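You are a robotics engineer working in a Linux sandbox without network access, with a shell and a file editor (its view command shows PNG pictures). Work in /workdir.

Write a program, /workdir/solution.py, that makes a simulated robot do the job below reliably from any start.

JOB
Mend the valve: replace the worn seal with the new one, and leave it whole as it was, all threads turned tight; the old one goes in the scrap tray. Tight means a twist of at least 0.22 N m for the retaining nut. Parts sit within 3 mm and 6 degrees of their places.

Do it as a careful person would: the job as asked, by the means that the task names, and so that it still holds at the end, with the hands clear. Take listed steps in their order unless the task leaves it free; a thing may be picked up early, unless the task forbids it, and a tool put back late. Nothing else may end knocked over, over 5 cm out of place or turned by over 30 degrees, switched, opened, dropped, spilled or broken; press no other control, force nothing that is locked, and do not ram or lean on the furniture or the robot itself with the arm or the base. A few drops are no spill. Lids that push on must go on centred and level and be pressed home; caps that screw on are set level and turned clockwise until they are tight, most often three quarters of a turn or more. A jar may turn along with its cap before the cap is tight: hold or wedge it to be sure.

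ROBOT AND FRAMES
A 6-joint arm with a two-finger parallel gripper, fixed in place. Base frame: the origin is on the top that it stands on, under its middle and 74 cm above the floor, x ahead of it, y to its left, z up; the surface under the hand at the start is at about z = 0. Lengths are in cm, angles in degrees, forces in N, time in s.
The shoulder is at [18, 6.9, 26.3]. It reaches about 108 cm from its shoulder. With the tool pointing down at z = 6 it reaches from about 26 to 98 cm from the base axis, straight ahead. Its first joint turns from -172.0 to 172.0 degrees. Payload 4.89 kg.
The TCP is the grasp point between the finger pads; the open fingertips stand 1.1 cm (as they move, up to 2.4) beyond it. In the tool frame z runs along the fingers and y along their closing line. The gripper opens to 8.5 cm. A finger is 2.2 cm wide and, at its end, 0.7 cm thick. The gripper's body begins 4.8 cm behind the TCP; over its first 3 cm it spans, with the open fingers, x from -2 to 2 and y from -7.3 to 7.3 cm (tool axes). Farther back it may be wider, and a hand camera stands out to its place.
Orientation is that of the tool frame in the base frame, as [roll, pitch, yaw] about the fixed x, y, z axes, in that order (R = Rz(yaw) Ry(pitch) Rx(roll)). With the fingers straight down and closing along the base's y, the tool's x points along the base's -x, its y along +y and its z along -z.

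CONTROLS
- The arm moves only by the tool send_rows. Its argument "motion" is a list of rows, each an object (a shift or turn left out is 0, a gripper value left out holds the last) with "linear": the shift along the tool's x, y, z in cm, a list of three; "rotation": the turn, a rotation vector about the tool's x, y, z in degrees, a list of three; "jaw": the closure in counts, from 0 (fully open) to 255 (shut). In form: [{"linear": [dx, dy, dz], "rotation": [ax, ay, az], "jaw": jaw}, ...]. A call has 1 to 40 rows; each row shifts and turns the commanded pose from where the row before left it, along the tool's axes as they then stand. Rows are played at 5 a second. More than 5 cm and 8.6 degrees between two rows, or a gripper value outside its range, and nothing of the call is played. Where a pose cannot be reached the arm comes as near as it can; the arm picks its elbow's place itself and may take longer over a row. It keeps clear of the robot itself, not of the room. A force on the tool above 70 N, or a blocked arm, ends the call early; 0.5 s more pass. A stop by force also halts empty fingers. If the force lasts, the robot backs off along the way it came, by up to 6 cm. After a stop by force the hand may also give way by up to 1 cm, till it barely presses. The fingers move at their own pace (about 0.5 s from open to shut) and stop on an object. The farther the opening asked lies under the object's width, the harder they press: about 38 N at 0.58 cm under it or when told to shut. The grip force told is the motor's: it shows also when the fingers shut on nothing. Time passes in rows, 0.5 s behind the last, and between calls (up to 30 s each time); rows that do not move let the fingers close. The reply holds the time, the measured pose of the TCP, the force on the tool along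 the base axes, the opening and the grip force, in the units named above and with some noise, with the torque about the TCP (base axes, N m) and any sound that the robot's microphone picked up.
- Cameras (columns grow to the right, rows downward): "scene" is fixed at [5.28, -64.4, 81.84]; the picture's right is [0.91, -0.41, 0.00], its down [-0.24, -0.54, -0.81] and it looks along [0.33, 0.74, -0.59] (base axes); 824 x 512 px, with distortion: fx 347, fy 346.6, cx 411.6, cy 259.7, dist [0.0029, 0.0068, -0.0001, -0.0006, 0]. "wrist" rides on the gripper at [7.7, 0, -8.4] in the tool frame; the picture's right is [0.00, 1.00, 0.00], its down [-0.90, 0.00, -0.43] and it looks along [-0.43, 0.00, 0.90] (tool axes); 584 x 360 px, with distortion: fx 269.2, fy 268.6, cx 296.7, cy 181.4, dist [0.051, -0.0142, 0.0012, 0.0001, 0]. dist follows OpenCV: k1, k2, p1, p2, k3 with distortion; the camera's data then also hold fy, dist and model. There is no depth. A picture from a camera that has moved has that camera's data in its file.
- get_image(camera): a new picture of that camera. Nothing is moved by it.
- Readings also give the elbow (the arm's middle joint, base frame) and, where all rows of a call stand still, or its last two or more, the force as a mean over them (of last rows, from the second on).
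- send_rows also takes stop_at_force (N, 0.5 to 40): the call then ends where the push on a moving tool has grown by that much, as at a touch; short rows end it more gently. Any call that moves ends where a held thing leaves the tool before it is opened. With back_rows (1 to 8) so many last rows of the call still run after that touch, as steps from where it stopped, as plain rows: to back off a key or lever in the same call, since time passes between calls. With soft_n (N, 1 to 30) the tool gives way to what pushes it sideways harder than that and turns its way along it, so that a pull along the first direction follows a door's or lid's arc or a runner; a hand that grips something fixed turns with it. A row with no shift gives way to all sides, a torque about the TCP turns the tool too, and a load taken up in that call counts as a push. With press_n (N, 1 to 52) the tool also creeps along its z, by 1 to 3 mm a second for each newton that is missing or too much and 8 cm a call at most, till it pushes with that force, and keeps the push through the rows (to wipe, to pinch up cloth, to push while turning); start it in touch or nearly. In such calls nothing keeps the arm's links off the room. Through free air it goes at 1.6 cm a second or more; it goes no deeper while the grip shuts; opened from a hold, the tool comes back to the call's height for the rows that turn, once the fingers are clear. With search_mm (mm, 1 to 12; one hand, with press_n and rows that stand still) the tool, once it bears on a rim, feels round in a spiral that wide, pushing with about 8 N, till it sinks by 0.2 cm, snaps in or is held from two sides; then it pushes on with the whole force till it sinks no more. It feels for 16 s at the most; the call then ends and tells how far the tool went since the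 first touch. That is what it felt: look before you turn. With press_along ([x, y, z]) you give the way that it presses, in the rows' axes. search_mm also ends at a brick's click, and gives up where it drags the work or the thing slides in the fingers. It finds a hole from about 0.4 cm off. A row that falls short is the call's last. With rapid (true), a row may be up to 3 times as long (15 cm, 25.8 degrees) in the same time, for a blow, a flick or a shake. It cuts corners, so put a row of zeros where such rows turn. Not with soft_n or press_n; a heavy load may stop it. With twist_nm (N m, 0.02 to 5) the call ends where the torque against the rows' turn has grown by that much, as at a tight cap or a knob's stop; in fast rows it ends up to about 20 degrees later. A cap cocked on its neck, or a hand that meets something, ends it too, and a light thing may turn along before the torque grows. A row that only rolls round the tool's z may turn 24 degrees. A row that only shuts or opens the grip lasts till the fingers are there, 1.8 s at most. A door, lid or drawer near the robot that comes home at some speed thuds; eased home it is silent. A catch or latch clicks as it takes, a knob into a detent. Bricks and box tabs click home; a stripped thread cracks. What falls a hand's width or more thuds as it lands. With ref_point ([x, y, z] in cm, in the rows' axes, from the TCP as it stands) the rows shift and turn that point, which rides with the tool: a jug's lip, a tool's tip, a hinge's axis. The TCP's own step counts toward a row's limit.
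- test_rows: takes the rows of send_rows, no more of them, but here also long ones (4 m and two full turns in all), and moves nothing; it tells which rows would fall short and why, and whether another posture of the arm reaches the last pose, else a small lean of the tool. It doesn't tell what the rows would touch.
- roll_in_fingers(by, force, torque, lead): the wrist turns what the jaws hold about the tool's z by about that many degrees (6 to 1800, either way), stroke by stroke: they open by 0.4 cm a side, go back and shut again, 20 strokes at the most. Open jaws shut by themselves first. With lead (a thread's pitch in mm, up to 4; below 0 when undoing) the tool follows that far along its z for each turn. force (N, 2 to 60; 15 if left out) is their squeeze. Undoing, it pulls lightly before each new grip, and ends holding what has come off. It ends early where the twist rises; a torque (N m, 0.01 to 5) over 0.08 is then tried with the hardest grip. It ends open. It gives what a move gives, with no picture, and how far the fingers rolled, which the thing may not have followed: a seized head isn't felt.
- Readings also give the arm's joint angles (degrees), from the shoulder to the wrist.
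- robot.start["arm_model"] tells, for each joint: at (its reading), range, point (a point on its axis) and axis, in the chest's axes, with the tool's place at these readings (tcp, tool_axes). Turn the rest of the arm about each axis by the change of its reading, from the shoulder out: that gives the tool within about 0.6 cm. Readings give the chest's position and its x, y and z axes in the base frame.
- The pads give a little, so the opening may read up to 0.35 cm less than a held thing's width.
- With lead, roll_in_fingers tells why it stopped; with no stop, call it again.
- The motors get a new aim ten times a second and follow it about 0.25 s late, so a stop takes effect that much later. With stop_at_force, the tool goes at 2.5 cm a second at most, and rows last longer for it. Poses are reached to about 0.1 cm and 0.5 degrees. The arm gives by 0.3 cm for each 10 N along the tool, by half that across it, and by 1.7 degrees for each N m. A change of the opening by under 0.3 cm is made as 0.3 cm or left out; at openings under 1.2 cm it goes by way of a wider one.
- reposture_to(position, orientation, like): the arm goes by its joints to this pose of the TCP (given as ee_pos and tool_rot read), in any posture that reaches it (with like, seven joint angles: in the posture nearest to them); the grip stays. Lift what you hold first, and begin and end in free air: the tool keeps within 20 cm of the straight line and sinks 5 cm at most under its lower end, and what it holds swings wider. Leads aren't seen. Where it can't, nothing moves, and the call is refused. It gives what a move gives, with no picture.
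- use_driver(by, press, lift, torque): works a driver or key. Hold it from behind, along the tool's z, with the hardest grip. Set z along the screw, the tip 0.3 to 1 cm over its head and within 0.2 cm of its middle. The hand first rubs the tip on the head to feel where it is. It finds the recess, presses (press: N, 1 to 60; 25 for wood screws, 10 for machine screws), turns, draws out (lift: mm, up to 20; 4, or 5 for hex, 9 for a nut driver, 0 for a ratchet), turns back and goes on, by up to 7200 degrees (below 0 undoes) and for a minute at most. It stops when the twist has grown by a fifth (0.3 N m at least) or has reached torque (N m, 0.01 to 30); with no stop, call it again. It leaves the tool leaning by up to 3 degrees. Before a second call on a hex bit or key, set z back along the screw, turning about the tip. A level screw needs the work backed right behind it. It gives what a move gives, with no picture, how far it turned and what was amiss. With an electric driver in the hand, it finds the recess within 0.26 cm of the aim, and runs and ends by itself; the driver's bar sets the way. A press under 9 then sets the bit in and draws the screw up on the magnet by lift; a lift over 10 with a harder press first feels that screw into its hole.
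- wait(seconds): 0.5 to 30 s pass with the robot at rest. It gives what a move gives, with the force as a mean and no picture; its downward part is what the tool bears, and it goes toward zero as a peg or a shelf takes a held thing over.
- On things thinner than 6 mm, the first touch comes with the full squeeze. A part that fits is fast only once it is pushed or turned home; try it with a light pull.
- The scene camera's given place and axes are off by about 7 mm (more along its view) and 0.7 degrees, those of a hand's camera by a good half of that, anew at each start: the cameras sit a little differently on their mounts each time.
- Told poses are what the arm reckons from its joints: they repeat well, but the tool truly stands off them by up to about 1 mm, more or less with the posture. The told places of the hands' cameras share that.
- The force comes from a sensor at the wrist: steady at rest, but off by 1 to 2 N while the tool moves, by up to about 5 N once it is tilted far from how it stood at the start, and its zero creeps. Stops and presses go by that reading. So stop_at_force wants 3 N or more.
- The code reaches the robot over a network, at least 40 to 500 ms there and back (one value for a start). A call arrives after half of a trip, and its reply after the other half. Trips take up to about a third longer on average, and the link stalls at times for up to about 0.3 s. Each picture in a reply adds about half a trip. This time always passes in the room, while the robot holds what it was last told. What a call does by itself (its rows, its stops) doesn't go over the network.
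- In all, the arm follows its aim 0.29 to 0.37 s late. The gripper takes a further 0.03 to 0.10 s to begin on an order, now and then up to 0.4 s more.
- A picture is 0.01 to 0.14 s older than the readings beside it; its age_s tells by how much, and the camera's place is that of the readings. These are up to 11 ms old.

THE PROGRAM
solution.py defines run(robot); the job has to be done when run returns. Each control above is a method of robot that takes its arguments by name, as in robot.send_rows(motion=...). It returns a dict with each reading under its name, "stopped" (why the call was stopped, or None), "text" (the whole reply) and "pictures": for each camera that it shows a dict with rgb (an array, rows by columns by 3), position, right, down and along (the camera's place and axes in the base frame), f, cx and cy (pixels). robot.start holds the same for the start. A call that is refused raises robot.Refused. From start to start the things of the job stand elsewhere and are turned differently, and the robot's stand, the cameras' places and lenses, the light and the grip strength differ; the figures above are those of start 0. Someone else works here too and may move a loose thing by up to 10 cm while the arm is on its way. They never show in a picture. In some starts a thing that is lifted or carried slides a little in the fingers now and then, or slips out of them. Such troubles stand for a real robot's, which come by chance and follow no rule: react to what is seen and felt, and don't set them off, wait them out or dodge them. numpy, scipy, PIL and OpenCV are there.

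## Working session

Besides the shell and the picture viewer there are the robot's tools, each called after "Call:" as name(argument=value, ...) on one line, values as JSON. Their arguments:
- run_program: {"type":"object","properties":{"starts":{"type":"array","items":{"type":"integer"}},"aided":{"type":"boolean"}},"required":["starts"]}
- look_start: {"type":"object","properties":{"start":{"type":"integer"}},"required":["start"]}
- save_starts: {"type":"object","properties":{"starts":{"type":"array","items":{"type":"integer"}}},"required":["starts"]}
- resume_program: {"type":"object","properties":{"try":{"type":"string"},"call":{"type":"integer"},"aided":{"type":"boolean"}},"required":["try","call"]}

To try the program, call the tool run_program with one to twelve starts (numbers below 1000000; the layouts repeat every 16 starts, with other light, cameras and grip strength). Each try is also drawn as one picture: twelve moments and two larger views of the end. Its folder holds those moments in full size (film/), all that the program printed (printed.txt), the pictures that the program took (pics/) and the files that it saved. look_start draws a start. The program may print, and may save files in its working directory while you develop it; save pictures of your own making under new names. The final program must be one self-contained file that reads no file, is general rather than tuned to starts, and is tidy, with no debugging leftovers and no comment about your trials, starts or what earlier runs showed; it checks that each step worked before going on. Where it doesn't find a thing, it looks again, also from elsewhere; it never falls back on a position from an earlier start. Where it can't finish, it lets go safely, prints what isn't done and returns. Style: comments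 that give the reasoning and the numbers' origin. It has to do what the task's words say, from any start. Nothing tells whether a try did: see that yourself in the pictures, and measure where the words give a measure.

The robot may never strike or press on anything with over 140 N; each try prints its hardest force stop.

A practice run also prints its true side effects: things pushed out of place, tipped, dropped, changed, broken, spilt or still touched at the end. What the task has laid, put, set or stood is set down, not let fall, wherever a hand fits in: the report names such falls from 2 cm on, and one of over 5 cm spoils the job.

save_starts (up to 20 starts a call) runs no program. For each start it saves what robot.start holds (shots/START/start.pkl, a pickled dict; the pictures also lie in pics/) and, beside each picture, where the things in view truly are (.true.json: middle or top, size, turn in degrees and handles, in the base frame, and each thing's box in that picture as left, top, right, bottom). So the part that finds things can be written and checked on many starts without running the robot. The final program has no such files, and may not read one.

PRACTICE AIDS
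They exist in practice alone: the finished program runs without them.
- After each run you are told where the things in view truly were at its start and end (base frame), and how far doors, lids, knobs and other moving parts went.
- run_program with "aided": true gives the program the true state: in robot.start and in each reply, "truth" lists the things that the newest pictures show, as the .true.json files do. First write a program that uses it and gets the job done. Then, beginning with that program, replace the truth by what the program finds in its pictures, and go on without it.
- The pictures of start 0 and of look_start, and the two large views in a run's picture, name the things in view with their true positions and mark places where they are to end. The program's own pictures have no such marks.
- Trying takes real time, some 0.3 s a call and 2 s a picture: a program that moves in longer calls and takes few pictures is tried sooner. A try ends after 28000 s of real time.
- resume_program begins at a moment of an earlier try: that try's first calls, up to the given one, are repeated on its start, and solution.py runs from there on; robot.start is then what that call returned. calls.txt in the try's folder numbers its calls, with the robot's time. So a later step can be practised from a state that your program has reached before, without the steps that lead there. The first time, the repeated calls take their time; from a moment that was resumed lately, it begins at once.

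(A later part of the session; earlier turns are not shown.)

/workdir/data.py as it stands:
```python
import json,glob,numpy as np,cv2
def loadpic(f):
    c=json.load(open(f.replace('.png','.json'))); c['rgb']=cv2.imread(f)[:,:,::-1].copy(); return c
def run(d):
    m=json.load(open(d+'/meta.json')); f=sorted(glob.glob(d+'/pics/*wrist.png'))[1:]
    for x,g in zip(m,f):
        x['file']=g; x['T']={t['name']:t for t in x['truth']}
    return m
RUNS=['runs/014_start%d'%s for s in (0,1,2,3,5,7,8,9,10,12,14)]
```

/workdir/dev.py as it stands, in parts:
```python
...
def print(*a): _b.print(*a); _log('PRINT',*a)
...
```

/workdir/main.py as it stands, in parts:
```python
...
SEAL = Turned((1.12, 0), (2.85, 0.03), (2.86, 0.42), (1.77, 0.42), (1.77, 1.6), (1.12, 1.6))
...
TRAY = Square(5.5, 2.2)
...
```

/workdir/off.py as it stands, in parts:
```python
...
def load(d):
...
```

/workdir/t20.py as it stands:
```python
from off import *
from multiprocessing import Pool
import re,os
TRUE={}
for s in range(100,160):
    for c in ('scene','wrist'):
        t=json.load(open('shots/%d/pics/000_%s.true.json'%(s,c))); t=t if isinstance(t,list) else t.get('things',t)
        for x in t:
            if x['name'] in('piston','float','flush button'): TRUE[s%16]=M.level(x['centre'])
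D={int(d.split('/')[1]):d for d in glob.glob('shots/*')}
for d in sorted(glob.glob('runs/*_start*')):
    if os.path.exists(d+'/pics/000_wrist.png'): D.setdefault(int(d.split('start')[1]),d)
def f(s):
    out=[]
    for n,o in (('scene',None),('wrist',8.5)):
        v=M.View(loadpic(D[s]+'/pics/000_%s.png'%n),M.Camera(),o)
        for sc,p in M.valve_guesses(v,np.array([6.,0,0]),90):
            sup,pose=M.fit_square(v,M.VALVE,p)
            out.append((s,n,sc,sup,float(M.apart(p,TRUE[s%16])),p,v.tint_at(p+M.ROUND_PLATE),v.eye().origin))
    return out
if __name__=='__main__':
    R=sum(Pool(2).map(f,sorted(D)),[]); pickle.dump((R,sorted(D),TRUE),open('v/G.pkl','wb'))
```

```bash
cd /workdir; sed -n 800,1200p main.py
```

```text
        self.valve = valve
        self.views = list(views)
        self.tray = None
        self.loose = {}   # the pose in which each part off the valve was last seen or left
        self.taken = []   # places that turned out to be no good for parking
        ground = grid(valve, 50, 2.0)
        self.edges = ConvexHull(ground[self.empty(ground[:, None] + circle(3, 0, 8)).all(1), :2]).equations

    def empty(self, points):
        """A point is in free air, or on bare table, if any of the first views shows table through it."""
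        return np.any([view.shows('table', points)[0] for view in self.views], 0)

    def beyond_edge(self, points):
        """No table shows through such points, but nothing stands there either."""
        return (points[..., :2] @ self.edges[:, :2].T + self.edges[:, 2] > 0).any(-1)

    def inland(self, place):
        """The place, or the nearest to it that leaves the hand room from the table's edges: a wall may be there."""
        for edge in np.tile(self.edges, (2, 1)):
            place = place - max(place[:2] @ edge[:2] + edge[2] + 10, 0) * level(edge)
        return place

    def posts(self, without):
        """The known things as upright cylinders: places, radius, height."""
        posts = [([pose.origin], part.shape.radius, part.shape.height)
                 for part, pose in self.loose.items() if part is not without]
        if without is not VALVE:
            posts += [([self.valve], 8.5, 0.8), ([self.valve], 4.4, 3.0), ([self.valve], 2.9, STACK.height)]
        if self.tray is not None:
            posts.append((self.tray.outward(TRAY.points), 0.5, 2.2))
        return posts

    def crowding(self, middles, radii, without):
        """How far the balls cut into a 2 cm margin round the known things, and into space not seen to be empty."""
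        cost = 0.0
        for places, radius, height in self.posts(without):
            beside, above = apart(middles[:, None], np.array(places)).min(1) - radius, middles[:, 2] - height
            gaps = np.hypot(beside.clip(0), above.clip(0)) + np.maximum(beside, above).clip(None, 0) - radii
            cost += ((2 - gaps).clip(0) ** 2 + 30 * (-gaps).clip(0)).sum()
        probes = middles[:, None] + (radii[:, None, None] + 1) * np.vstack([circle(1, 0, 8), circle(0.7, -0.7, 4)])
        probes[..., 2] = probes[..., 2].clip(0.3)
        return cost + 4 * (~self.empty(probes) & ~self.beyond_edge(probes)).mean(1).sum()

    def take_in(self, view, parts, half):
        """Looks for the parts round their last places. Returns those seen.

        The parts that are hardest to mistake are matched first, and keep the others off their places.
        """
        seen = []
        for part in (NEW_SEAL, FLOAT, PISTON, NUT, BUTTON, WORN_SEAL):
            if part not in parts:
                continue
            places = grid(self.loose[part].origin, half, 0.4) if part in self.loose else grid(self.valve, 50, 0.5)
            keep = apart(places, self.valve) > 6
            for other in seen:
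                keep &= apart(places, self.loose[other].origin) > 3.5
            support, pose = spot_part(view, part, places[keep])
            if support > part.support and self.on_table(part, pose.origin, view):
                self.loose[part] = pose
                seen.append(part)
        return seen

    def behind_valve(self, place, view):
        return STACK.hides((place + UP - self.valve)[None], view.eye().origin - self.valve)[0]

    def on_table(self, part, place, view):
        """Rules out the prints on the leaflet, the floor, and the valve's own top.

        All but the new seal were on the valve at first, so they can only stand where the table was bare.
        """
        radius, share = (4.5, 0.35) if part is NEW_SEAL else (2, 0.9)
        return not self.behind_valve(place, view) and self.empty(place + circle(radius, 0)).mean() > share

    def grounds(self, place):
        """The heights that a thing fallen there may rest on: the table, the valve's plate, the tray's floor."""
        rests = [(0.7, self.valve, 12)] + ([(TRAY_FLOOR, self.tray.origin, 9)] if self.tray else [])
        return [0] + [height for height, middle, reach in rests if apart(place, middle) < reach]

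    def open_ground(self, places):
        """Which places are on the plate, in the tray, or on table that was bare at first."""
        bare = self.empty(level(places)[..., None, :] + circle(3.3, 0, 8)).mean(-1) > 0.6
        return bare | (apart(places, self.valve) < 11) | (apart(places, self.tray.origin) < 9 if self.tray else False)

    def newcomers(self, pairs, colour):
        """Places on open ground where something has turned up that is not a known part."""
        places = grid(self.valve, 66, 0.8)
        places = places[self.open_ground(places)]
        for known in [self.valve] + [pose.origin for pose in self.loose.values()]:
            places = places[apart(places, known) > 4.6]
        body = places[:, None] + np.vstack([circle(1.4, 1.2, 6), circle(2.1, 1.0, 8)])
        new, seen = np.sum([view.news(earlier, colour, body) for view, earlier in pairs], (0, 3))
        # What only one view shows may be anywhere along its line of sight.
        return peaks(places, new / np.maximum(seen, 1.5 * body.shape[1]), 6, 0.25, 4)

    def in_tray(self, shape, pose):
        """Whether the thing lies flat on the tray's floor."""
        flat = min(pose.lean, 180 - pose.lean) < 10 and shape.lowest(pose) < TRAY_FLOOR + 0.4
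        return flat and self.tray is not None and abs(self.tray.inward(pose.origin)[:2]).max() < 3


# ---------------------------------------------------------------- the job

ATTEMPTS = 8
TIGHT = 0.45   # N m: twice what the job asks for, which leaves room for the sensor's drift


class Job:
    def __init__(self, robot):
        self.robot = robot
        self.arm = Arm(robot)
        self.table = None
        self.untouched = {WORN_SEAL, PISTON, FLOAT, NUT, BUTTON}   # still in their seats
        self.missing = set()   # parts that may be on the stem or off it, and lie in any way
        self.hold = None
        self.failed_ways = []  # yaws and tilts at which a fallen part could not be taken
        self.first_views = []  # with the places and turns of the hand that they were taken from

    def steps(self):
        yield 'find the valve', self.survey
        for part in (BUTTON, NUT, FLOAT, PISTON):
            yield f'take off the {part.name}', partial(self.persist, self.take_off, part)
        yield 'lay the worn seal in the scrap tray', partial(self.persist, self.scrap, WORN_SEAL)
        for part in (NEW_SEAL, PISTON, FLOAT, NUT):
            yield f'put on the {part.name}', partial(self.persist, self.put_on, part)
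        yield 'tighten the retaining nut', self.tighten_nut
        yield 'put on the flush button', partial(self.persist, self.put_on, BUTTON)

    def persist(self, step, part):
        """Does the step, starting it afresh after a mishap."""
        for attempt in range(ATTEMPTS):
            try:
                if attempt:
                    self.clear_hand()
                return step(part)
            except Mishap as mishap:
                print(f'{part.name}: {mishap}; trying again')
                if isinstance(mishap, Lost):
                    self.hold = None
                # After two failures nothing is taken for granted about where and how it lies.
                if isinstance(mishap, Lost) or attempt:
                    self.missing.add(part)
        raise GiveUp(f'the {part.name} failed {ATTEMPTS} times')

    def clear_hand(self):
        """Raises the hand to travel height, and sets down on the table what it still holds."""
        arm = self.arm
        if not self.hold:
            arm.jaws(min(arm.opening + 1.5, 8.5))
        arm.shift(max(TRAVEL_HEIGHT - arm.at[2], 0), 1.0, stop_at_force=40)
        if self.hold:
            self.check_hold(arm.look())
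            self.park(self.hold.part)

    # ---- looking

    def overviews(self):
        """Pairs of views by both cameras: those of the start, then new ones with the arm in other places."""
        arm, pictures = self.arm, self.robot.start['pictures']
        scene = View(pictures['scene'], Camera())
        yield scene, View(pictures['wrist'], arm.camera, arm.opening)
        # The hand starts over the table and keeps over it, since a wall may stand anywhere else.
        table = scene.tint_at(level(arm.at) + circle(15, 0))
        places = [arm.polar(48, arm.bearing(arm.at) + side, 0) for side in (-30, 30, -60, 60)]
        places = [level(arm.at)] + [place for place in places if scene.share('table', place + circle(15, 0), table) > 0.6]
        for place, turned in product(places, (-70, 70)):
            view = self.look_from(place + 46 * UP, turned)
            yield filter(None, (self.scene_view(), view))

    def find_valve(self):
        """Returns the valve's pose and a view of it from straight in front."""
        arm = self.arm
        for views in self.overviews():
            pose = spot_valve(views, arm.first_joint, 90)
            view = pose and self.look_from(arm.polar(max(arm.radius(pose.origin) - 12, 44), arm.bearing(pose.origin), 46), 0)
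            support, pose = fit_square(view, VALVE, pose.origin) if view else (0, None)
            if support > 0.5:
                return pose, view
        raise GiveUp('the valve is nowhere to be seen')

    def scene_view(self):
        return View(self.robot.get_image(camera='scene')['pictures']['scene'], Camera())

    def look_from(self, place, turned):
        """A view with the fingers down and the hand turned from the arm's bearing, or None if out of reach."""
        way = self.arm.reachable_way(place, self.arm.bearing(place) + turned, 0)
        if way is None:
            return None
        self.arm.follow(way, 4)
        return self.arm.look()

    def survey(self):
        """Finds the valve's axis, and with it how the wrist camera sits, from views all round and at all heights."""
        arm = self.arm
        arm.jaws(8.5)
        pose, view = self.find_valve()
        arm.camera.tint = view.tint_at(pose.origin + ROUND_PLATE)
        out = heading(arm.bearing(pose.origin))
        self.first_views = [(view, arm.at, 0)]
        for ahead, z, turned in ((14, 44, 90), (0, 46, -90), (0, 31, -110), (-2, 38, 0), (0, 28, 120), (-2, 28, 0)):
            view = self.look_from(pose.origin + ahead * out + z * UP, turned)
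            self.first_views += [(view, arm.at, turned)] if view else []
        views = [view for view, _, _ in self.first_views]
        _, pose = fit(views, VALVE, pose, SLIDE + SWIVEL + MOUNT, (10, 6, 4))

        scene = self.scene_view()
        scene.camera.tint = scene.tint_at(pose.origin + ROUND_PLATE)
        self.table = Table(pose.origin, views + [scene])
        support, pose = fit(views + [self.side_view()], VALVE, pose, SLIDE + SWIVEL + MOUNT, (5, 3, 2, 2))
        if support < 0.5:
            raise GiveUp('the views of the valve do not agree')
        self.table.valve = arm.obstacle = pose.origin
        for view in views[:3]:
            self.table.take_in(view, [NEW_SEAL], 12)
        trays = [tray for tray in (spot_tray(view, pose.origin, 50) for view in views) if tray]
        self.table.tray = min(trays, key=lambda tray: sum(apart(tray.origin, other.origin) for other in trays), default=None)

    def side_view(self, besides=()):
        """Looks at the middle of the stem from 29 cm, which shows all of it, and from low enough to tell heights."""
        def lookout(yaw):
            sight = WRIST_CAMERA.outward(29 * UP)
            return self.table.valve + 11 * UP - tool_axes(yaw, 30) @ sight
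        yaw = self.choose_yaw(lookout, 30, 8.5, VALVE, besides)
        self.arm.travel(lookout(yaw), yaw, 30)
        self.arm.jaws(8.5)
        return self.arm.look()

    def height_on_stem(self, part):
        """The height of the part's foot on the stem, or None. Where one view leaves doubt, others are added."""
        # The stem hides part of the outline, and by itself matches about a third of it.
        needed = max(0.7 * part.support, 0.4)
        views, yaws = [], []
        while len(views) < 3:
            views.append(self.side_view(yaws))
            yaws.append(self.arm.yaw)
            support, pose = fit_on_stem(views, part, self.table.valve)
            if abs(support - needed) > 0.08:
                break
        return pose.origin[2] if support > needed else None

    def look_at(self, place, z, turned):
        """A view of the place from about that height, or None."""
        arm = self.arm
        # The camera looks ahead: its picture's middle is a fifth of the height before the TCP.
        over = self.table.inland(place - 0.2 * z * heading(arm.bearing(place) + turned))
        # Near the base the raised arm would meet the robot's body; the wide lens sees it from farther out too.
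        views = (self.look_from(arm.polar(np.clip(arm.radius(over), nearest, 85), arm.bearing(over), z), turned)
                 for nearest in (36, 44, 52))
        return next(filter(None, views), None)

    def lookouts(self, place):
        """Views of the place from above; then from other sides, and from higher up over the table round it."""
        valve = self.table.valve
        sights = [(place, 30, 60), (place, 30, -60), (place, 44, 0)]
        sights += [(valve + 25 * heading(self.arm.bearing(valve) + side), 44, 0) for side in (0, -60, -120, 60, 120)]
        return filter(None, (self.look_at(*sight) for sight in sights))

    def locate(self, part):
        """The part's pose off the valve and a view that shows it. Anything loose may have been moved."""
        self.arm.jaws(8.5)
        searches = [self.search_standing, self.search_fallen]
        for search in reversed(searches) if part in self.missing else searches:
            view = search(part)
            if view:
                return self.table.loose[part], view
        raise GiveUp(f'the {part.name} is nowhere to be seen')

    def search_standing(self, part):
        table = self.table
        parts = {part, *table.loose} - ({WORN_SEAL} - {part})
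        for count, view in enumerate(self.lookouts(table.loose[part].origin if part in table.loose else table.valve)):
            if part in table.take_in(view, parts, 14 if count < 2 else 45):
                return view
        return None

    def search_fallen(self, part):
        """Looks at each suspect place from three sides, until a match leaves no doubt."""
        table, best, found = self.table, part.support - 0.04, None
        for place in self.suspects(part):
            views = filter(None, (self.look_at(place, 30, turned) for turned in (-110, 0, 110)))
            views = [view for view in views if not table.behind_valve(place, view)]
            support, pose = fit_fallen(views, part, place, table.grounds(place)) if len(views) > 1 else (0, None)
            if pose is None:
                continue
            # The valve's seat is white and round too, so a match beside it counts for less.
            middle = pose.outward(part.shape.middle)
            support -= np.interp(apart(middle, table.valve), [4.5, 5, 8, 9], [1, 0.1, 0.1, 0])
            if support > best and table.open_ground(middle):
                best, found = support, (pose, views[-1])
            if best > part.support + 0.05:
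                break
        if found is None:
            return None
        table.loose[part], view = found
        return view

    def suspects(self, part):
        """Where a fallen part may lie: where it was left, or where the table has changed since the first views."""
        table = self.table
        if part in table.loose:
            yield level(table.loose.pop(part).outward(part.shape.middle))
        # It may still have been rolling the first time.
        for _ in range(2):
            pairs = [(self.look_from(place, turned), earlier) for earlier, place, turned in self.first_views]
            pairs = [pair for pair in pairs if pair[0]]
            for view, _ in pairs[:3]:
                table.take_in(view, table.loose.keys() - {WORN_SEAL}, 4)
            yield from table.newcomers(pairs, part.colour)

    def check_hold(self, view):
        """Sees whether the part is still in the fingers, and follows it if it has slid or turned in them."""
        arm, hold = self.arm, self.hold
        part, shape = hold.part, hold.part.shape
        if arm.opening < 1.2:
            raise Lost('the fingers are empty')
        if part is WORN_SEAL:
            return
        tool = arm.tool
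        across, closing, along = tool.axes.T
        start = tool.carries(hold.pose)
        # Rubber gives along the closing line.
        squash = np.eye(3) - np.outer(closing, closing) * (1 - min(arm.opening / hold.width + 0.02, 1))

        def in_fingers(pose, shift, angle, reaches):
            freedoms = [freedom(shift=shift * across), freedom(shift=shift * along), freedom(shift=0.08 * closing),
                        freedom(rotation=angle * closing), freedom(rotation=np.cross(closing, UP))]
            support, pose = fit([view], shape, Pose(pose.origin, squash @ pose.axes), freedoms, reaches, shape.height / 2)
            return support, Pose(pose.origin, np.linalg.inv(squash) @ pose.axes)

        def plausible(pose):
            return part.colour == 'plain' or coloured([view], part, pose) > 0.4

        unmoved, _ = in_fingers(start, 0.12, 1, (4, 3, 2.5))
        if unmoved > 0.5 and plausible(start):
            return
        shifts = grid(0 * UP, 1.5, 0.1)[:, :2] @ np.array([across, along])
        starts = []
        for angle in range(-30, 31, 5):
            axes = turn(angle * closing) @ start.axes
            sharpness, slid = best_shift([view], shape, shape.posed(start.outward(shape.middle), squash @ axes), shifts)
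            starts.append((sharpness, Pose(slid.origin, axes)))
        results = [in_fingers(pose, 0.4, 5, (5, 3, 2.5)) for pose in [start] + best_few(starts, 4)]
        support, pose = best_of(result for result in results if plausible(result[1]))
        if pose is None:
            raise Lost('the fingers are empty')
        # A ring's rims are easily taken for one another, so only a much better match counts as a slide.
        if support > max(1.5 * unmoved, 0.5):
            hold.pose = tool.sees(pose)

    # ---- planning

    def hand_cost(self, place, yaw, tilt, opening, without):
        """How little room the hand has. Tilted, it is best turned 65 degrees aside, which clears the robot."""
        best = 65 if tilt > 10 else -115 if tilt < -10 else 0
        awkward = ((wrap(yaw - self.arm.bearing(place)) - best) / 70) ** 2
        return awkward + self.table.crowding(*self.arm.balls(place, yaw, tilt, opening), without)

    def can_work_at(self, place, yaw, tilt):
        """Whether the hand gets there from behind, and straight up from there: off the stem, or over anything loose."""
        top = TRAVEL_HEIGHT if apart(place, self.table.valve) < 3 else place[2] + 9
        return self.arm.reachable_way(place + approach(yaw, tilt), yaw, tilt, [place, level(place) + top * UP]) is not None

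    def choose_yaw(self, tcp, tilt, opening, without, besides=()):
        """The reachable yaw at which the hand has most room; `tcp` gives the TCP's place for a yaw."""
        def cost(yaw):
            # A held part is not swung round more than needed.
            swing = abs(yaw - self.arm.yaw) / 45 if self.hold else 0
            return swing + self.hand_cost(tcp(yaw), yaw, tilt, opening, without)

        yaws = self.arm.bearing(tcp(0)) + np.arange(-135, 136, 10)
        for yaw in sorted((yaw for yaw in yaws if all(abs(yaw - other) > 25 for other in besides)), key=cost):
            if self.can_work_at(tcp(yaw), yaw, tilt):
                return yaw
        raise OutOfReach('the arm cannot get there')

    def choose_righting(self, part, pose):
        """The TCP, yaw, tilt and hold of the best reachable way to take a fallen part."""
        arm, options = self.arm, []
        for cost, place, yaw, tilt, hold in rightings(part, pose):
            yaw = arm.bearing(place) + wrap(yaw - arm.bearing(place))
            above = arm.balls(place + approach(yaw, tilt), yaw, tilt, 8.5)
            cost += max(self.hand_cost(place, yaw, tilt, hold.width + gap, part) for gap in (0, 1.4))
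            cost += 0.3 * self.table.crowding(*above, part)
            # A wall may stand at the table's edge, and a way that has just failed is likely to fail again.
            cost += 2 * self.table.beyond_edge(above[0][:-4]).sum() + abs(tilt) / 45
            cost += sum(15 for other in self.failed_ways if np.hypot(wrap(yaw - other[0]), tilt - other[1]) < 25)
            options.append((cost, place, yaw, tilt, hold))
        # From about 120 on, the hand or the arm would be well inside something.
        for cost, *option in sorted(options, key=lambda option: option[0]):
            if cost < 120 and self.can_work_at(*option[:3]):
                return option
        raise OutOfReach('the hand has no room to take it')

    def choose_parking(self, part):
        """A bare spot near the valve, with room for the hand and well away from all else."""
        arm, table = self.arm, self.table
        places = grid(table.valve, 36, 2.0)
        # Nearer than 36 cm to the first joint the wrist cannot point the fingers down at the table.
        places = places[(apart(places, table.valve) > 15) & (arm.radius(places) > 36) & (arm.radius(places) < 78)]
        places = places[table.empty(places[:, None] + np.vstack([circle(r, 0) for r in (2, 4.5, 7)])).all(1)]
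        if not len(places):
            raise GiveUp('there is no room to set parts down')
```

```bash
cd /workdir; sed -n 1200,1590p main.py; cat dev.py
```

```text
            raise GiveUp('there is no room to set parts down')
        costs = 0.01 * (apart(places, arm.at) ** 2 + apart(places, table.valve) ** 2)
        # Whatever topples or is moved should stay clear of the table's edge, and of tall things like the leaflet.
        for radius, z, weight in ((11, 0, 10), (14, 8, 40)):
            ring = places[:, None] + circle(radius, z)
            costs += weight * (~table.empty(ring) & ~(table.beyond_edge(ring) & (z > 0))).mean(1)
        # The camera needs clear table behind the new seal when that is picked up.
        others = [(pose.origin, 16 if other is NEW_SEAL else 11.5) for other, pose in table.loose.items() if other is not part]
        others += [(place, 12) for place in table.taken] + ([(table.tray.origin, 16)] if table.tray else [])
        for place, room in others:
            costs += 0.5 * (room - apart(places, place)).clip(0) ** 2

        def total(k):
            yaws = arm.bearing(places[k]) + np.array([55, 80, 105] if part.tilt else [-45, 0, 45])
            return costs[k] + min(table.crowding(*arm.balls(part.grasp(places[k], yaw), yaw, part.tilt, 8), part)
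                                  for yaw in yaws)

        return places[min(np.argsort(costs)[:60], key=total)]

    def foot_height(self):
        return self.arm.tool.outward(self.hold.pose.origin)[2]

    # ---- taking

    def take_off(self, part):
        if self.take_from_stem(part):
            self.park(part)
        else:
            self.stand_up(part)

    def take(self, part):
        if self.take_from_stem(part):
            return
        pose, view = self.stand_up(part)
        with suppress(OutOfReach):
            return self.take_standing(part, pose, view)
        # Beyond the reach of its usual grasp, it is first fetched like a fallen part.
        self.take_fallen(part, pose)
        self.park(part)
        self.take_standing(part, *self.stand_up(part))

    def grip(self, hold, firmly):
        """Shuts the fingers on a part. A light grip squeezes a seal by 0.5 cm, which leaves its bore open."""
        arm = self.arm
        arm.jaws(SHUT if firmly else hold.width - 0.5)
        # The pads give by up to 0.35 cm; a seal off the stem is squashed to 2.2 cm.
        shape = hold.part.shape
        least, most = (2.0, hold.width + 0.3) if shape is SEAL else (hold.width - 0.45, 2 * shape.radius + 0.1)
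        if not least < arm.opening < most:
            raise Mishap('the fingers did not close on it')
        # The fingers centre it on their closing line.
        hold.pose.origin[1] -= hold.pose.outward(shape.middle)[1]
        self.hold = hold

    def take_from_stem(self, part):
        """Returns whether the part was there."""
        height = self.height_on_stem(part) if part in self.missing else part.seat if part in self.untouched else None
        self.untouched.discard(part)
        if height is None:
            return False
        self.missing.add(part)
        arm, foot = self.arm, self.table.valve + height * UP
        opening = part.width + 2
        yaw = self.choose_yaw(lambda yaw: part.grasp(foot, yaw), part.tilt, opening, VALVE)
        grasp = part.grasp(foot, yaw)
        arm.travel(grasp + approach(yaw, part.tilt), yaw, part.tilt)
        arm.jaws(opening)
        arm.go(grasp, 1.0, stop_at_force=8)
        self.grip(Hold(part, arm.tool.sees(upright(foot)), part.width), part is not NEW_SEAL or height < THREAD_TOP - 1.5)
        if part is NUT:
            self.unscrew_nut(height)
        # The button pops off and a seal drags along the whole stem; the others come freely.
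        if arm.shift(STEM_TOP + 1 - self.foot_height(), 0.5, stop_at_force=40 if part.shape is SEAL or part is BUTTON else 15):
            self.hold = None
            raise Mishap('it sticks on the stem')
        self.check_hold(arm.look())
        self.missing.discard(part)
        return True

    def unscrew_nut(self, height):
        """The right-hand thread has a pitch of 2 mm and about seven turns; a call does some two of them."""
        arm, hold, force = self.arm, self.hold, 30
        self.hold = None
        if height > NUT.seat + 0.8:
            # On the very start of the thread it binds against undoing, until it has been run on a little.
            arm.roll(by=180, force=20, lead=2)
        for _ in range(8):
            ending = arm.roll(by=-1800, force=force, lead=-2)
            if 'come off' in ending:
                self.hold = Hold(NUT, Pose(hold.pose.origin * UP, hold.pose.axes), NUT.width)
                return
            if ending:
                force = 60
        raise Mishap('it does not come off its thread')

    def stand_up(self, part):
        """Sees to it that the part stands on the bare table. Returns its pose and a view that shows it."""
        for _ in range(5):
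            pose, view = self.locate(part)
            if pose.stands:
                self.missing.discard(part)
                return pose, view
            self.take_fallen(part, pose)
            self.park(part)
        raise Mishap('it does not stay upright')

    def take_standing(self, part, pose, view):
        arm, opening, pose = self.arm, part.width + 2, upright(level(pose.origin))
        yaw = self.choose_yaw(lambda yaw: part.grasp(pose.origin, yaw), part.tilt, opening, part)
        # A second look from 7 cm over the grasp shows whether it is still there.
        arm.travel(part.grasp(pose.origin, yaw) + 7 * UP - (3 * heading(yaw) if part.tilt else 0), yaw, part.tilt)
        close = arm.look()
        support, seen = fit([close], part.shape, pose, SLIDE, (8, 5, 3, 2))
        if support < part.support - 0.15 or apart(seen.origin, pose.origin) > 0.8:
            raise Mishap('it is no longer where it was seen')
        _, pose = fit([view, close], part.shape, seen, SLIDE, (3, 2))
        self.table.loose[part] = pose
        arm.jaws(opening)
        arm.go(part.grasp(pose.origin, yaw), 1.0, stop_at_force=6)
        self.grip(Hold(part, arm.tool.sees(pose), part.width), part is not NEW_SEAL)
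        if part is NEW_SEAL:
            # So light a grip tells nothing by its width; 7 cm up, no neighbour can hide it from the camera.
            arm.go(arm.at + 7 * UP, 1.5)
            self.check_hold(arm.look())

    def take_fallen(self, part, pose):
        arm = self.arm
        self.missing.add(part)
        grasp, yaw, tilt, hold = self.choose_righting(part, pose)
        self.failed_ways.append((yaw, tilt))
        # Here the hand may be close to things, so it feels its way down from 15 cm above.
        arm.travel(grasp + approach(yaw, tilt) + 15 * UP, yaw, tilt)
        arm.jaws(hold.width + 1.4)
        arm.follow([(grasp + approach(yaw, tilt), yaw, tilt), (grasp, yaw, tilt)], 0.6, stop_at_force=6)
        self.grip(hold, part.shape is not SEAL)
        # It may lie against the valve, under the float's brim.
        arm.go(grasp + 3 * UP + heading(azimuth(grasp - self.table.valve)), 0.6, stop_at_force=15)
        self.check_hold(arm.look())
        self.failed_ways.clear()

    # ---- delivering

    def carry(self, *goal):
        """Carries the held part to a (place, yaw, tilt); low, so that it cannot fall far, if there is room all along."""
        arm, table = self.arm, self.table
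        if arm.at[2] < goal[0][2]:
            arm.go(level(arm.at) + goal[0][2] * UP)
        stations = list(arm.stations([goal], 3, 10))
        costs = [table.crowding(*arm.balls(*station, arm.opening), self.hold.part) for station in stations]
        gaps = [apart(place, table.valve) for place, _, _ in stations]
        if max(costs) < max(costs[0], costs[-1]) + 1.5 and min(gaps) > np.clip(gaps[0] - 0.5, 7, 11) and arm.can_reach([goal]):
            arm.follow([goal])
        else:
            arm.travel(*goal)

    def hover(self, place):
        """Carries the held part to 9 cm over the place, higher than anything loose, and looks."""
        hold = self.hold
        yaw = self.choose_yaw(lambda yaw: hold.tcp(place, yaw), hold.tilt, hold.width + 1.4, hold.part)
        # Tilted backward, the camera would have the part between itself and the place.
        self.carry(hold.tcp(place + 9 * UP, yaw), yaw, max(hold.tilt, 0))
        view = self.arm.look()
        self.check_hold(view)
        return view

    def set_down(self, place):
        """Lowers the held part until the force tells that it rests, and only then lets go."""
        arm, hold = self.arm, self.hold
        end = hold.tcp(place, arm.yaw)
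        arm.follow([(end + 2.5 * UP, arm.yaw, hold.tilt)], 1.0, stop_at_force=8)
        if not arm.shift(-3.3, 0.25, stop_at_force=4) or arm.at[2] > end[2] + 1.5:
            raise Mishap('it did not come to rest on the table')
        arm.jaws(hold.width + 1.4)
        self.hold = None
        self.table.loose[hold.part] = upright(place)
        if hold.lean:
            self.missing.add(hold.part)
        arm.shift(8, 2.0)

    def park(self, part):
        table = self.table
        for _ in range(6):
            place = self.choose_parking(part)
            table.taken.append(place)
            try:
                view = self.hover(place)
            except OutOfReach:
                continue
            held = self.arm.tool.carries(self.hold.pose)
            spot = place + np.vstack([circle(1.5, 0), circle(3.5, 0)])
            spot = spot[~part.shape.hides(held.inward(spot), held.inward(view.eye().origin))]
            # The arm's shadow may be tinted, so the spot is compared with the table right round it as well.
            if max(view.share('table', spot), view.share('table', spot, view.tint_at(place + circle(6, 0)))) > 0.7:
                self.set_down(place)
                table.taken.pop()
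                return
            table.take_in(view, table.loose.keys() - {part, WORN_SEAL}, 14)
        raise GiveUp(f'there is no room for the {part.name}')

    def locate_tray(self):
        table = self.table
        for view in self.lookouts(table.tray.origin if table.tray else table.valve):
            tray = spot_tray(view, table.valve, 55)
            if tray:
                table.tray = tray
                return view
        raise GiveUp('the scrap tray is nowhere to be seen')

    def hover_over_tray(self):
        table = self.table
        for _ in range(4):
            tray = table.tray and spot_tray(self.hover(table.tray.origin + TRAY_FLOOR * UP), table.tray.origin, 12)
            if tray and apart(tray.origin, table.tray.origin) < 1.5:
                table.tray = tray
                return
            self.locate_tray()
        raise Mishap('the scrap tray is not where it was seen')

    def scrap(self, part):
        table = self.table
        if not self.take_from_stem(part):
            pose, view = self.locate(part)
            if pose.stands:
                with suppress(OutOfReach):
                    self.take_standing(part, pose, view)
            if not self.hold and not table.in_tray(SEAL, pose):
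                self.take_fallen(part, pose)
        if self.hold:
            self.hover_over_tray()
            self.set_down(table.tray.origin + TRAY_FLOOR * UP)
        del table.loose[part]
        view = self.locate_tray()
        if view.share('black', grid(table.tray.origin, 4, 0.4) + UP) < 0.1:
            raise Lost('it is not in the tray')

    def put_on(self, part):
        self.take(part)
        arm, hold, valve = self.arm, self.hold, self.table.valve
        yaw = self.choose_yaw(lambda yaw: part.grasp(valve + part.seat * UP, yaw), part.tilt, part.width + 2, VALVE)
        arm.travel(hold.tcp(valve + (STEM_TOP + 2) * UP, yaw), yaw, part.tilt)
        self.check_hold(arm.look())
        # A part that leans, or has slid toward the palm, would jam or bring the gripper's body against the stem.
        back = (valve - hold.tcp(valve, yaw)) @ heading(yaw)
        if abs(hold.tilt - part.tilt) > 4 or abs(back - part.back) > 0.6:
            raise Mishap('it has slid in the fingers')
        arm.follow([(hold.tcp(valve + (STEM_TOP + 0.8) * UP, yaw), yaw, hold.tilt)], 0.5, stop_at_force=6)
        {NEW_SEAL: self.slide_on_seal, NUT: self.start_nut, BUTTON: self.snap_on_button}.get(part, self.slide_on)(part)
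        arm.jaws(part.width + 2)
        self.hold = None
        self.table.loose.pop(part, None)
        self.missing.add(part)
        arm.go(arm.at + approach(yaw, part.tilt), 1.5)
        if part is not NUT and not self.seated(part):
            raise Mishap('it does not sit in its place')

    def seated(self, part):
        """Whether the part is seen at its height; the job allows 0.3 cm."""
        height = self.height_on_stem(part)
        return height is not None and abs(height - part.seat) < 0.25

    def lower_to(self, height, step, force):
        """Lowers the held part until its foot is at that height or the force has grown. Returns where the foot is."""
        self.arm.shift(height - self.foot_height(), step, stop_at_force=force)
        return self.foot_height()

    def feed_down(self, height, step, force, enough):
        """Like lower_to, but the hand gives way sideways, since a bore is only 0.04 cm wider than the stem.

        The stem's shoulder may stop it once or twice before the foot is lower than `enough`.
        """
        for _ in range(4):
            self.arm.shift(height - self.foot_height(), step, stop_at_force=force, soft_n=3)
            if self.foot_height() < enough:
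                return
        raise Mishap('it does not go down the stem')

    def slide_on(self, part):
        self.feed_down(part.seat - 0.8, 0.4, 10, part.seat + 0.3)

    def slide_on_seal(self, part):
        arm = self.arm
        if self.lower_to(THREAD_TOP + 0.9, 0.2, 5) > THREAD_TOP + 1.4:
            raise Mishap('it does not go over the pin')
        # The cone opens the bore; once the stem is in the hub, the hub can be gripped hard without squashing.
        arm.shift(THREAD_TOP - 1.6 - self.foot_height(), 0.2)
        arm.jaws(SHUT)
        # It drags all the way down. On its seat the force grows beyond that drag.
        arm.shift(part.seat + 1.5 - self.foot_height(), 0.6)
        if not arm.shift(-3.0, 0.2, stop_at_force=14):
            raise Mishap('it slid in the fingers before it reached its seat')

    def start_nut(self, part):
        # The thread takes the nut about 1.2 cm over its seat.
        self.feed_down(part.seat, 0.2, 6, THREAD_TOP - 0.5)

    def tighten_nut(self):
        arm = self.arm
        for _ in range(3):
            height = self.height_on_stem(NUT)
            if height is None:
                raise GiveUp('the retaining nut is not on the stem')
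            grasp = NUT.grasp(self.table.valve + height * UP, 0)
            arm.travel(grasp + approach(0, 0), arm.bearing(grasp), 0)
            arm.go(grasp, 1.0, stop_at_force=8)
            for _ in range(6):
                if arm.roll(by=1800, force=20, lead=2, torque=0.3):
                    break
            if self.twist_home() > 0.75 * TIGHT and self.seated(NUT):
                return
        raise GiveUp('the retaining nut does not get tight on its seat')

    def twist_home(self):
        """Turns the nut clockwise, a degree at a time, until it resists with TIGHT. Returns the twist reached."""
        arm = self.arm
        grasp = NUT.grasp(self.table.valve + NUT.seat * UP, 0)
        arm.follow([(grasp, arm.bearing(grasp), 0)], 0.5)
        zero = arm.reply['ft_torque'][2]
        arm.jaws(SHUT)
        for _ in range(30):
            twist = arm.reply['ft_torque'][2] - zero
            if twist > TIGHT:
                break
            arm.play([{'rotation': [0, 0, 1.0 if twist > 0.1 else 2.0]}, REST])
        arm.jaws(NUT.width + 2)
        return twist

    def snap_on_button(self, part):
        arm = self.arm
        zero = arm.force
        if self.lower_to(part.seat - 1.0, 0.1, 4) > part.seat + 0.7:
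            # It stands on the pin's end: feel round for the socket.
            arm.play([REST] * 5, press_n=10, search_mm=4)
            if self.foot_height() > part.seat + 0.7:
                raise Mishap('its socket does not find the pin')
        # The arm gives, so each 0.2 cm adds about 5 N. Beyond 30 N the fingers slide on the chrome.
        for _ in range(8):
            arm.shift(-0.2, 0.3)
            snapped = 'heard' in arm.reply['text']
            if snapped or arm.force - zero > 28:
                break
        arm.shift(0.03 * (arm.force - zero), 0.5)
        if not snapped:
            self.press_button()

    def press_button(self):
        """Presses on the button's top with the shut fingertips, harder than any push fit needs (45 N)."""
        arm = self.arm
        arm.jaws(BUTTON.width + 2)
        self.hold = None
        self.missing.add(BUTTON)
        arm.go(self.table.valve + (STACK.height + finger_reach(SHUT) + 1.5) * UP)
        arm.jaws(SHUT)
        zero = arm.force
        arm.shift(-2.5, 0.2, stop_at_force=5)
        for _ in range(14):
            arm.shift(-0.2, 0.3)
            if 'heard' in arm.reply['text'] or arm.force - zero > 48:
                break
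        arm.shift(4, 1.0)

    def withdraw(self):
        """Sets down what is still held, if need be right where it is, and raises the hand clear of everything."""
        arm = self.arm
        with suppress(GiveUp, Mishap, self.robot.Refused):
            self.clear_hand()
        if self.hold:
            with suppress(Mishap):
                arm.shift(-arm.at[2], 0.4, stop_at_force=4)
            arm.jaws(8.5)
        arm.shift(max(TRAVEL_HEIGHT + 10 - arm.at[2], 0), 2.0)


def run(robot):
    job = Job(robot)
    steps = list(job.steps())
    for done, (name, step) in enumerate(steps):
        try:
            step()
        except (GiveUp, Mishap, robot.Refused) as reason:
            print(f'Stopped: {reason}. Not done: ' + '; '.join(name for name, _ in steps[done:]) + '.')
            break
    else:
        print('The valve is whole on its new seal, the nut is tight, and the worn seal lies in the scrap tray.')
    job.withdraw()


# ================= development wrapper
import json as _json, time as _time, traceback as _tb, builtins as _b
_L=open('log.txt','w',buffering=1); _T={}; _M=[]; _S={'n':0,'job':None}
def _log(*a): _b.print(*a,file=_L)
def print(*a): _b.print(*a); _log('PRINT',*a)
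def _r(x,n=2): return np.round(np.array(x,float),n).tolist()
class _Proxy:
    def __init__(s,r): s.r=r; s.start=r.start; s.Refused=r.Refused; s.note(r.start)
    def note(s,r):
        for t in r.get('truth',[]):
            if 'centre' in t: _T[t['name']]=t
            elif t['name']=='valve scrap': _T['tray']={'centre':t['top'],'tilt':0,'yaw':t['yaw']}
    def __getattr__(s,k):
        def f(**kw):
            r=getattr(s.r,k)(**kw); s.note(r); _S['n']+=1; who=[x.name for x in _tb.extract_stack()[:-1] if x.name not in('f','g','play','follow','<lambda>','<genexpr>')][-2:]
            if k=='test_rows':
                if 'every row' not in r['text']: _log(_S['n'],'test',r['text'][:110])
            elif k=='get_image':
                j=_S['job']; a=j.arm
                _M.append(dict(cam=kw['camera'],who=who,call=_S['n'],w=a.opening,ee=a.reply['ee_pos'],rot=a.reply['tool_rot'],truth=r.get('truth',[]),mount=a.camera.mount.tolist(),tint=a.camera.tint.tolist(),valve=None if j.table is None else j.table.valve.tolist(),part=_S.get('part'),held=None if j.hold is None else [j.hold.pose.origin.tolist(),j.hold.pose.axes.tolist()],loose={p.name:q.origin.tolist() for p,q in j.table.loose.items()} if j.table else None))
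                _json.dump(_M,open('meta.json','w')); _log(_S['n'],'look',who)
            else:
                ex=[l[:60] for l in r['text'].split('\n') if l.startswith(('heard','out of','fingers r'))]; h=''
                t=_T.get(_S.get('part'))
                if t and _S['job'].hold is not None: h=(_r(np.array(t['centre'])-r['ee_pos'],1),t['tilt'])
                _log(_S['n'],'/'.join(who),r['clock'],r['ee_pos'],'F',_r(r.get('mean force',r['contact_force']),1),'Tz',r['ft_torque'][2],'w',r['grip_width'],h,ex or '',(r['stopped'] or '')[:50])
            return r
        return f
def _hook(cls,name,after=None,before=None):
    old=getattr(cls,name)
    def g(s,*a,**k):
        if before: before(s,*a)
        r=old(s,*a,**k)
        if after: after(s,r,*a)
        return r
    setattr(cls,name,g)
def _err(part,pose):
    t=_T.get(part.name)
    return t and (_r(pose.outward(part.shape.height/2*UP)-t['centre']),'lean',_r(np.degrees(np.arccos(np.clip(pose.axes[2,2],-1,1))),0),t['tilt'])
def _b4(s,d,part): _S['part']=part.name; _log('=====',part.name,d.__name__)
_hook(Job,'persist',before=_b4)
_hook(Job,'survey',lambda s,r:_log('## valve',_r(s.table.valve),_T.get('piston',{}).get('centre'),'mount',_r(s.arm.camera.mount),'tray',s.table.tray and _r(s.table.tray.origin),_T.get('tray'),[_err(p,q) for p,q in s.table.loose.items()]))
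_hook(Job,'locate',lambda s,r,p:_log('## locate',p.name,_r(r[0].origin),_err(p,r[0])))
_hook(Job,'grip',before=lambda s,h,f:_log('## grip',h.part.name,_err(h.part,s.arm.tool.carries(h.pose))))
_hook(Job,'check_hold',lambda s,r,v:_log('## hold',s.hold.part.name,_err(s.hold.part,s.arm.tool.carries(s.hold.pose))))
_hook(Job,'height_on_stem',lambda s,r,p:_log('## height',p.name,r and round(r,2),_T.get(p.name,{}).get('foot_top_z')))
_hook(Job,'choose_yaw',lambda s,r,tcp,*a:_log('## yaw',round(r-s.arm.bearing(tcp(0))),'crowd',round(s.table.crowding(*s.arm.balls(tcp(r),r,a[0],a[1]),a[2]),1)))
_hook(Job,'choose_parking',lambda s,r,p:_log('## park',_r(r-s.table.valve,0)))
_hook(Job,'choose_righting',lambda s,r,p,q:_log('## righting',_r(r[0]),'turned',round(r[1]-s.arm.bearing(r[0])),'tilt',r[2],'->',round(r[3].tilt),'goal',r[3].lean,'cost',round(s.hand_cost(*r[:3],r[3].width+1.4,p),1)))
_hook(Table,'newcomers',lambda s,r,p,c:_log('## newcomers',_r(r,0),_T.get(_S.get('part'),{}).get('centre')))
_ff=fit_fallen
def fit_fallen(v,p,q,g):
    r=_ff(v,p,q,g); _log('## fallen',p.name,len(v),_r(q,0),round(r[0],2),r[1] and _err(p,r[1])); return r
_fs=fit_on_stem
def fit_on_stem(v,p,q):
    r=_fs(v,p,q); _log('## stemfit',p.name,len(v),round(r[0],2),r[1] and round(r[1].origin[2],2)); return r
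_hook(Job,'carry',lambda s,r,*a:_log('## carry'))
_hook(Job,'twist_home',lambda s,r:_log('## twist',r))
_hook(Job,'__init__',lambda s,r,*a:_S.update(job=s))
_run=run
def run(robot):
    t=_time.process_time()
    try: _run(_Proxy(robot))
    except Exception: _log(_tb.format_exc()); raise
    finally: _log('cpu',_time.process_time()-t)
```

```bash
cd /workdir; cat off.py; cat ed.py; cat rep.py; ls runs | tail -30; cat t24.py | head -60
```

```text
import json,glob,pickle,numpy as np,cv2,importlib
import main as M
from data import loadpic
def load(d):
    m=json.load(open(d+'/meta.json')); fs=sorted(glob.glob(d+'/pics/*.png'),key=lambda f:int(f.split('/')[-1].split('_')[0]))[2:]
    T={}
    for x,f in zip(m,fs):
        x['file']=f
        for t in x['truth']:
            if 'centre' in t: T[t['name']]=t
            elif t['name']=='valve scrap': T['tray']={'centre':t['top'],'yaw':t['yaw']}
        x['T']=dict(T)
    return m
class FakeRobot:
    start={'arm_model':{'point':[[6.0,0,0]]},'ee_pos':[50,0,40],'tool_rot':[180,0,180],'grip_width':8.5}
def view(x,cam):
    return M.View(loadpic(x['file']),cam,x['w'] if x['cam']=='wrist' else None)
def job(d):
    import re
    m=load(d); line=[l for l in open(d+'/log.txt') if l.startswith('## valve')][0]
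    nums=re.findall(r'\[([^\[\]]*)\]',line)
    valve=np.array(eval('['+nums[0]+']')); mount=np.array(eval('['+re.search(r'mount \[([^\]]*)\]',line).group(1)+']'))
    j=M.Job(FakeRobot()); j.arm.camera.mount=mount
    k=[i for i,x in enumerate(m) if x['cam']=='scene'][0]
    j.arm.camera.tint=np.array(m[k]['tint'])
    views=[view(x,j.arm.camera) for x in m[:k]]
    sc=view(m[k],M.Camera()); sc.camera.tint=sc.tint_at(valve+M.ROUND_PLATE)
    j.table=M.Table(valve,views+[sc])
    j.arm.reachable_way=lambda *a:True
    return j,m,views
SURV=sorted(glob.glob('runs/018_*')+glob.glob('runs/019_*'))
class Ed:
    def __init__(s,f='main.py'): s.f=f; s.s=open(f).read()
    def rep(s,a,b):
        assert s.s.count(a)==1,(s.s.count(a),a)
        s.s=s.s.replace(a,b)
    def between(s,a,b,new):
        assert s.s.count(a)==1,(s.s.count(a),a)
        i=s.s.index(a); j=s.s.index(b,i); s.s=s.s[:i]+new+s.s[j:]
    def save(s): open(s.f,'w').write(s.s)
import sys,glob,re
for d in sorted(glob.glob('runs/%s_*'%sys.argv[1])):
    L=open(d+'/log.txt').read().split('\n')
    out=[]; part=''
    for l in L:
        if l.startswith('====='): part=l[6:]
        if l.startswith(('PRINT','Trace','  File')) or re.match(r'[A-Za-z.]*(Error|Refused)',l):
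            if 'valve is whole' not in l: out.append('  '+l[:200])
        m=re.match(r'## (hold|grip|locate) (.*?) (\[[^\]]*\] )?\(\[([^\]]*)\], .lean., ([\d.]+), (\d+)',l)
        if m:
            e=[abs(float(x)) for x in m.group(4).split(',')]
            if max(e)>0.3 or abs(float(m.group(5))-int(m.group(6)))>3: out.append('  '+part+': '+l[:120])
        if l.startswith('## twist'): tw=l[9:13]
        m=re.match(r'## yaw (-?\d+) crowd ([\d.]+)',l)
        if m and float(m.group(2))>32: out.append('  '+part+': '+l)
    print(d,[l for l in L if l.startswith(('cpu','## twist'))]); print('\n'.join(out)) if out else 0
027_start50
027_start51
028_start38
028_start46
028_start47
028_start54
028_start64
028_start65
028_start66
028_start67
028_start68
028_start69
028_start70
028_start71
029_start72
029_start73
029_start74
029_start86
033_start102
033_start118
033_start134
033_start74
033_start75
033_start76
033_start77
033_start78
033_start79
033_start88
033_start89
033_start90
from off import *
from t20 import D,TRUE
from multiprocessing import Pool
SEALS={};TRAYS={}
for s in range(100,160):
    for c in ('scene','wrist'):
        t=json.load(open('shots/%d/pics/000_%s.true.json'%(s,c))); t=t if isinstance(t,list) else t.get('things',t)
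        for x in t:
            if x['name']=='new seal': SEALS[s%16]=M.level(x['centre'])
            if x['name']=='valve scrap': TRAYS[s%16]=M.level(x['top'])
def f(s):
    d=D[s]; out=[]
    files=[d+'/pics/000_wrist.png']
    if 'runs' in d: files+=sorted(glob.glob(d+'/pics/*wrist.png'))[1:4]
    for n in files:
        v=M.View(loadpic(n),M.Camera(),8.5); t0=TRUE[s%16]
        sup,p=M.fit_square(v,M.VALVE,t0)
        if sup<0.55: continue
        t=p.origin; table=v.tint_at(t+M.ROUND_PLATE); a=M.azimuth(v.eye().origin-t)
        def med(pts):
            px,seen=v.project(pts)
            return np.median((v.pick(v.tint,px)-table)[seen],0) if seen.mean()>0.8 else np.full(2,np.nan)
        fl=med(np.vstack([t+2.9*M.heading(a+np.arange(-50,51,10.))+z*M.UP for z in (13.0,13.6,14.2)])) if M.apart(v.eye().origin,t)>9 else np.full(2,np.nan)
        out.append((s,n,fl,med(t+6*M.heading(a+np.arange(-100,101,10.))+0.7*M.UP),med(SEALS[s%16]+t-t0+M.circle(2.2,0.5)),med(TRAYS[s%16]+t-t0+np.vstack([M.circle(2,0.4),M.circle(3.5,0.4)])),table))
    return out
if __name__=='__main__':
    R=sum(Pool(2).map(f,sorted(D)),[]); pickle.dump(R,open('v/C.pkl','wb')); print(len(R))
    im=np.full((700,1100,3),255,np.uint8); P=lambda q:(int(450+q[0]*500),int(420-q[1]*400))
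    for k in np.arange(-8,13)/10:
        cv2.line(im,P((k,-0.7)),P((k,1)),(225,225,225)); cv2.line(im,P((-0.9,k)),P((1.3,k)),(225,225,225)); cv2.putText(im,'%.1f'%k,(P((k,0))[0]-12,690),0,0.35,(0,0,0)); cv2.putText(im,'%.1f'%k,(2,P((0,k))[1]+4),0,0.35,(0,0,0))
    for r in R:
        for q,c in zip(r[2:6],((255,80,0),(90,90,90),(0,0,220),(0,160,255))):
            if np.isfinite(q).all(): cv2.circle(im,P(q),2,c,-1)
    cv2.imwrite('tmp.png',im)
```

```bash
cd /workdir; d=$(ls -d runs/033* | head -1); echo $d; ls $d | head -30; ls shots | head -5; ls shots/100 shots/100/pics; python3 -c "
import json,glob
f=glob.glob('shots/100/pics/*scene*.true.json')[0]
print(open(f).read()[:3000])"
```

```text
runs/033_start102
calls.txt
film
film.png
log.txt
meta.json
pics
printed.txt
solution.py
0
1
10
100
101
shots/100:
pics
start.pkl

shots/100/pics:
000_scene.json
000_scene.png
000_scene.true.json
000_wrist.json
000_wrist.png
000_wrist.true.json
{"time_s": 0.0, "things": [{"name": "new seal", "centre": [62.9, 2.4, 0.8], "size": [5.8, 5.8, 1.6], "yaw": -66.0, "tilt": 0, "foot_top_z": [0.0, 1.6], "box": [205, 429, 234, 452]}, {"name": "piston", "centre": [50.0, -3.2, 9.2], "size": [5.8, 5.8, 5.2], "yaw": 0.0, "tilt": 0, "foot_top_z": [6.6, 11.8], "box": [129, 458, 177, 505]}, {"name": "float", "centre": [50.0, -3.2, 13.6], "size": [5.8, 5.8, 3.6], "yaw": 0.0, "tilt": 0, "foot_top_z": [11.8, 15.4], "box": [119, 439, 169, 484]}, {"name": "retaining nut", "centre": [50.0, -3.2, 16.7], "size": [4.8, 4.8, 2.7], "yaw": 0.0, "tilt": 0, "foot_top_z": [15.4, 18.1], "box": [119, 433, 160, 467]}, {"name": "flush button", "centre": [50.0, -3.2, 20.0], "size": [4.4, 4.4, 2.5], "yaw": 0.0, "tilt": 0, "foot_top_z": [18.8, 21.3], "box": [113, 419, 151, 448]}, {"name": "worn seal", "centre": [50.0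, -3.2, 5.8], "size": [5.8, 5.8, 1.6], "yaw": 0.0, "tilt": 0, "foot_top_z": [5.0, 6.6], "box": [138, 476, 180, 511]}, {"name": "valve scrap", "top": [75.2, -15.3, 0.4], "size": [10.4, 10.4], "yaw": -7.0}, {"name": "leaflet", "centre": [60.8, 27.2, 13.3], "size": [42.0, 19.3, 26.5], "yaw": 8.0, "tilt": 0, "foot_top_z": [0.0, 26.5], "box": [-33, 287, 251, 514]}]}
```

```bash
cd /workdir; cat > t25.py <<'E'
import json,glob,numpy as np,pickle
LEAF={};VAL={};SEAL={};TRAY={}
for s in list(range(100,160)):
    for c in ('scene','wrist'):
        t=json.load(open('shots/%d/pics/000_%s.true.json'%(s,c)))['things']
        d={x['name']:x for x in t}
        if 'leaflet' in d: LEAF.setdefault(s%16,[]).append((d['leaflet']['centre'][:2],d['leaflet']['yaw'],d['leaflet']['size']))
        if 'piston' in d: VAL.setdefault(s%16,[]).append(d['piston']['centre'][:2])
if __name__=='__main__':
    for k in range(16): print(k,VAL.get(k,[])[:1],LEAF.get(k,[])[:1],len(LEAF.get(k,[])))
E
python3 t25.py; ls runs | awk -F_ '{print $1}' | uniq -c | tail -18
```

```text
0 [[54.3, -23.5]] [([75.4, -10.2], -40.0, [42.0, 19.3, 26.5])] 4
1 [[55.0, 6.8]] [([62.9, 35.7], -2.0, [42.0, 19.3, 26.5])] 2
2 [[55.0, 6.8]] [([57.7, 28.7], -8.0, [42.0, 19.3, 26.5])] 2
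3 [[55.0, -3.2]] [([56.2, 28.4], 12.0, [42.0, 19.3, 26.5])] 2
4 [[50.0, -3.2]] [([60.8, 27.2], 8.0, [42.0, 19.3, 26.5])] 6
5 [[50.0, -3.2]] [([45.1, 22.9], -4.0, [42.0, 19.3, 26.5])] 4
6 [[23.5, 40.2]] [([4.0, 64.8], 30.0, [42.0, 19.3, 26.5])] 2
7 [[60.0, 6.8]] [([61.1, 31.0], 2.0, [42.0, 19.3, 26.5])] 4
8 [[60.0, 16.8]] [] 0
9 [[50.0, 6.8]] [([54.1, 41.1], -4.0, [42.0, 19.3, 26.5])] 2
10 [[40.2, -30.5]] [([56.0, -6.6], -53.0, [42.0, 19.3, 26.5])] 6
11 [[55.0, 6.8]] [([59.2, 36.4], 3.0, [42.0, 19.3, 26.5])] 6
12 [[60.0, -8.2]] [([64.9, 18.2], -9.0, [42.0, 19.3, 26.5])] 4
13 [[55.0, -8.2]] [([57.2, 19.5], 12.0, [42.0, 19.3, 26.5])] 2
14 [[55.0, -8.2]] [] 0
15 [[55.0, 1.8]] [([57.6, 35.6], 13.0, [42.0, 19.3, 26.5])] 4
      1 013
     12 014
      1 015
      1 016
      1 017
      8 018
      8 019
     12 020
      1 021
      1 022
     12 023
      1 024
      1 025
      4 026
      4 027
     12 028
      4 029
     12 033
```

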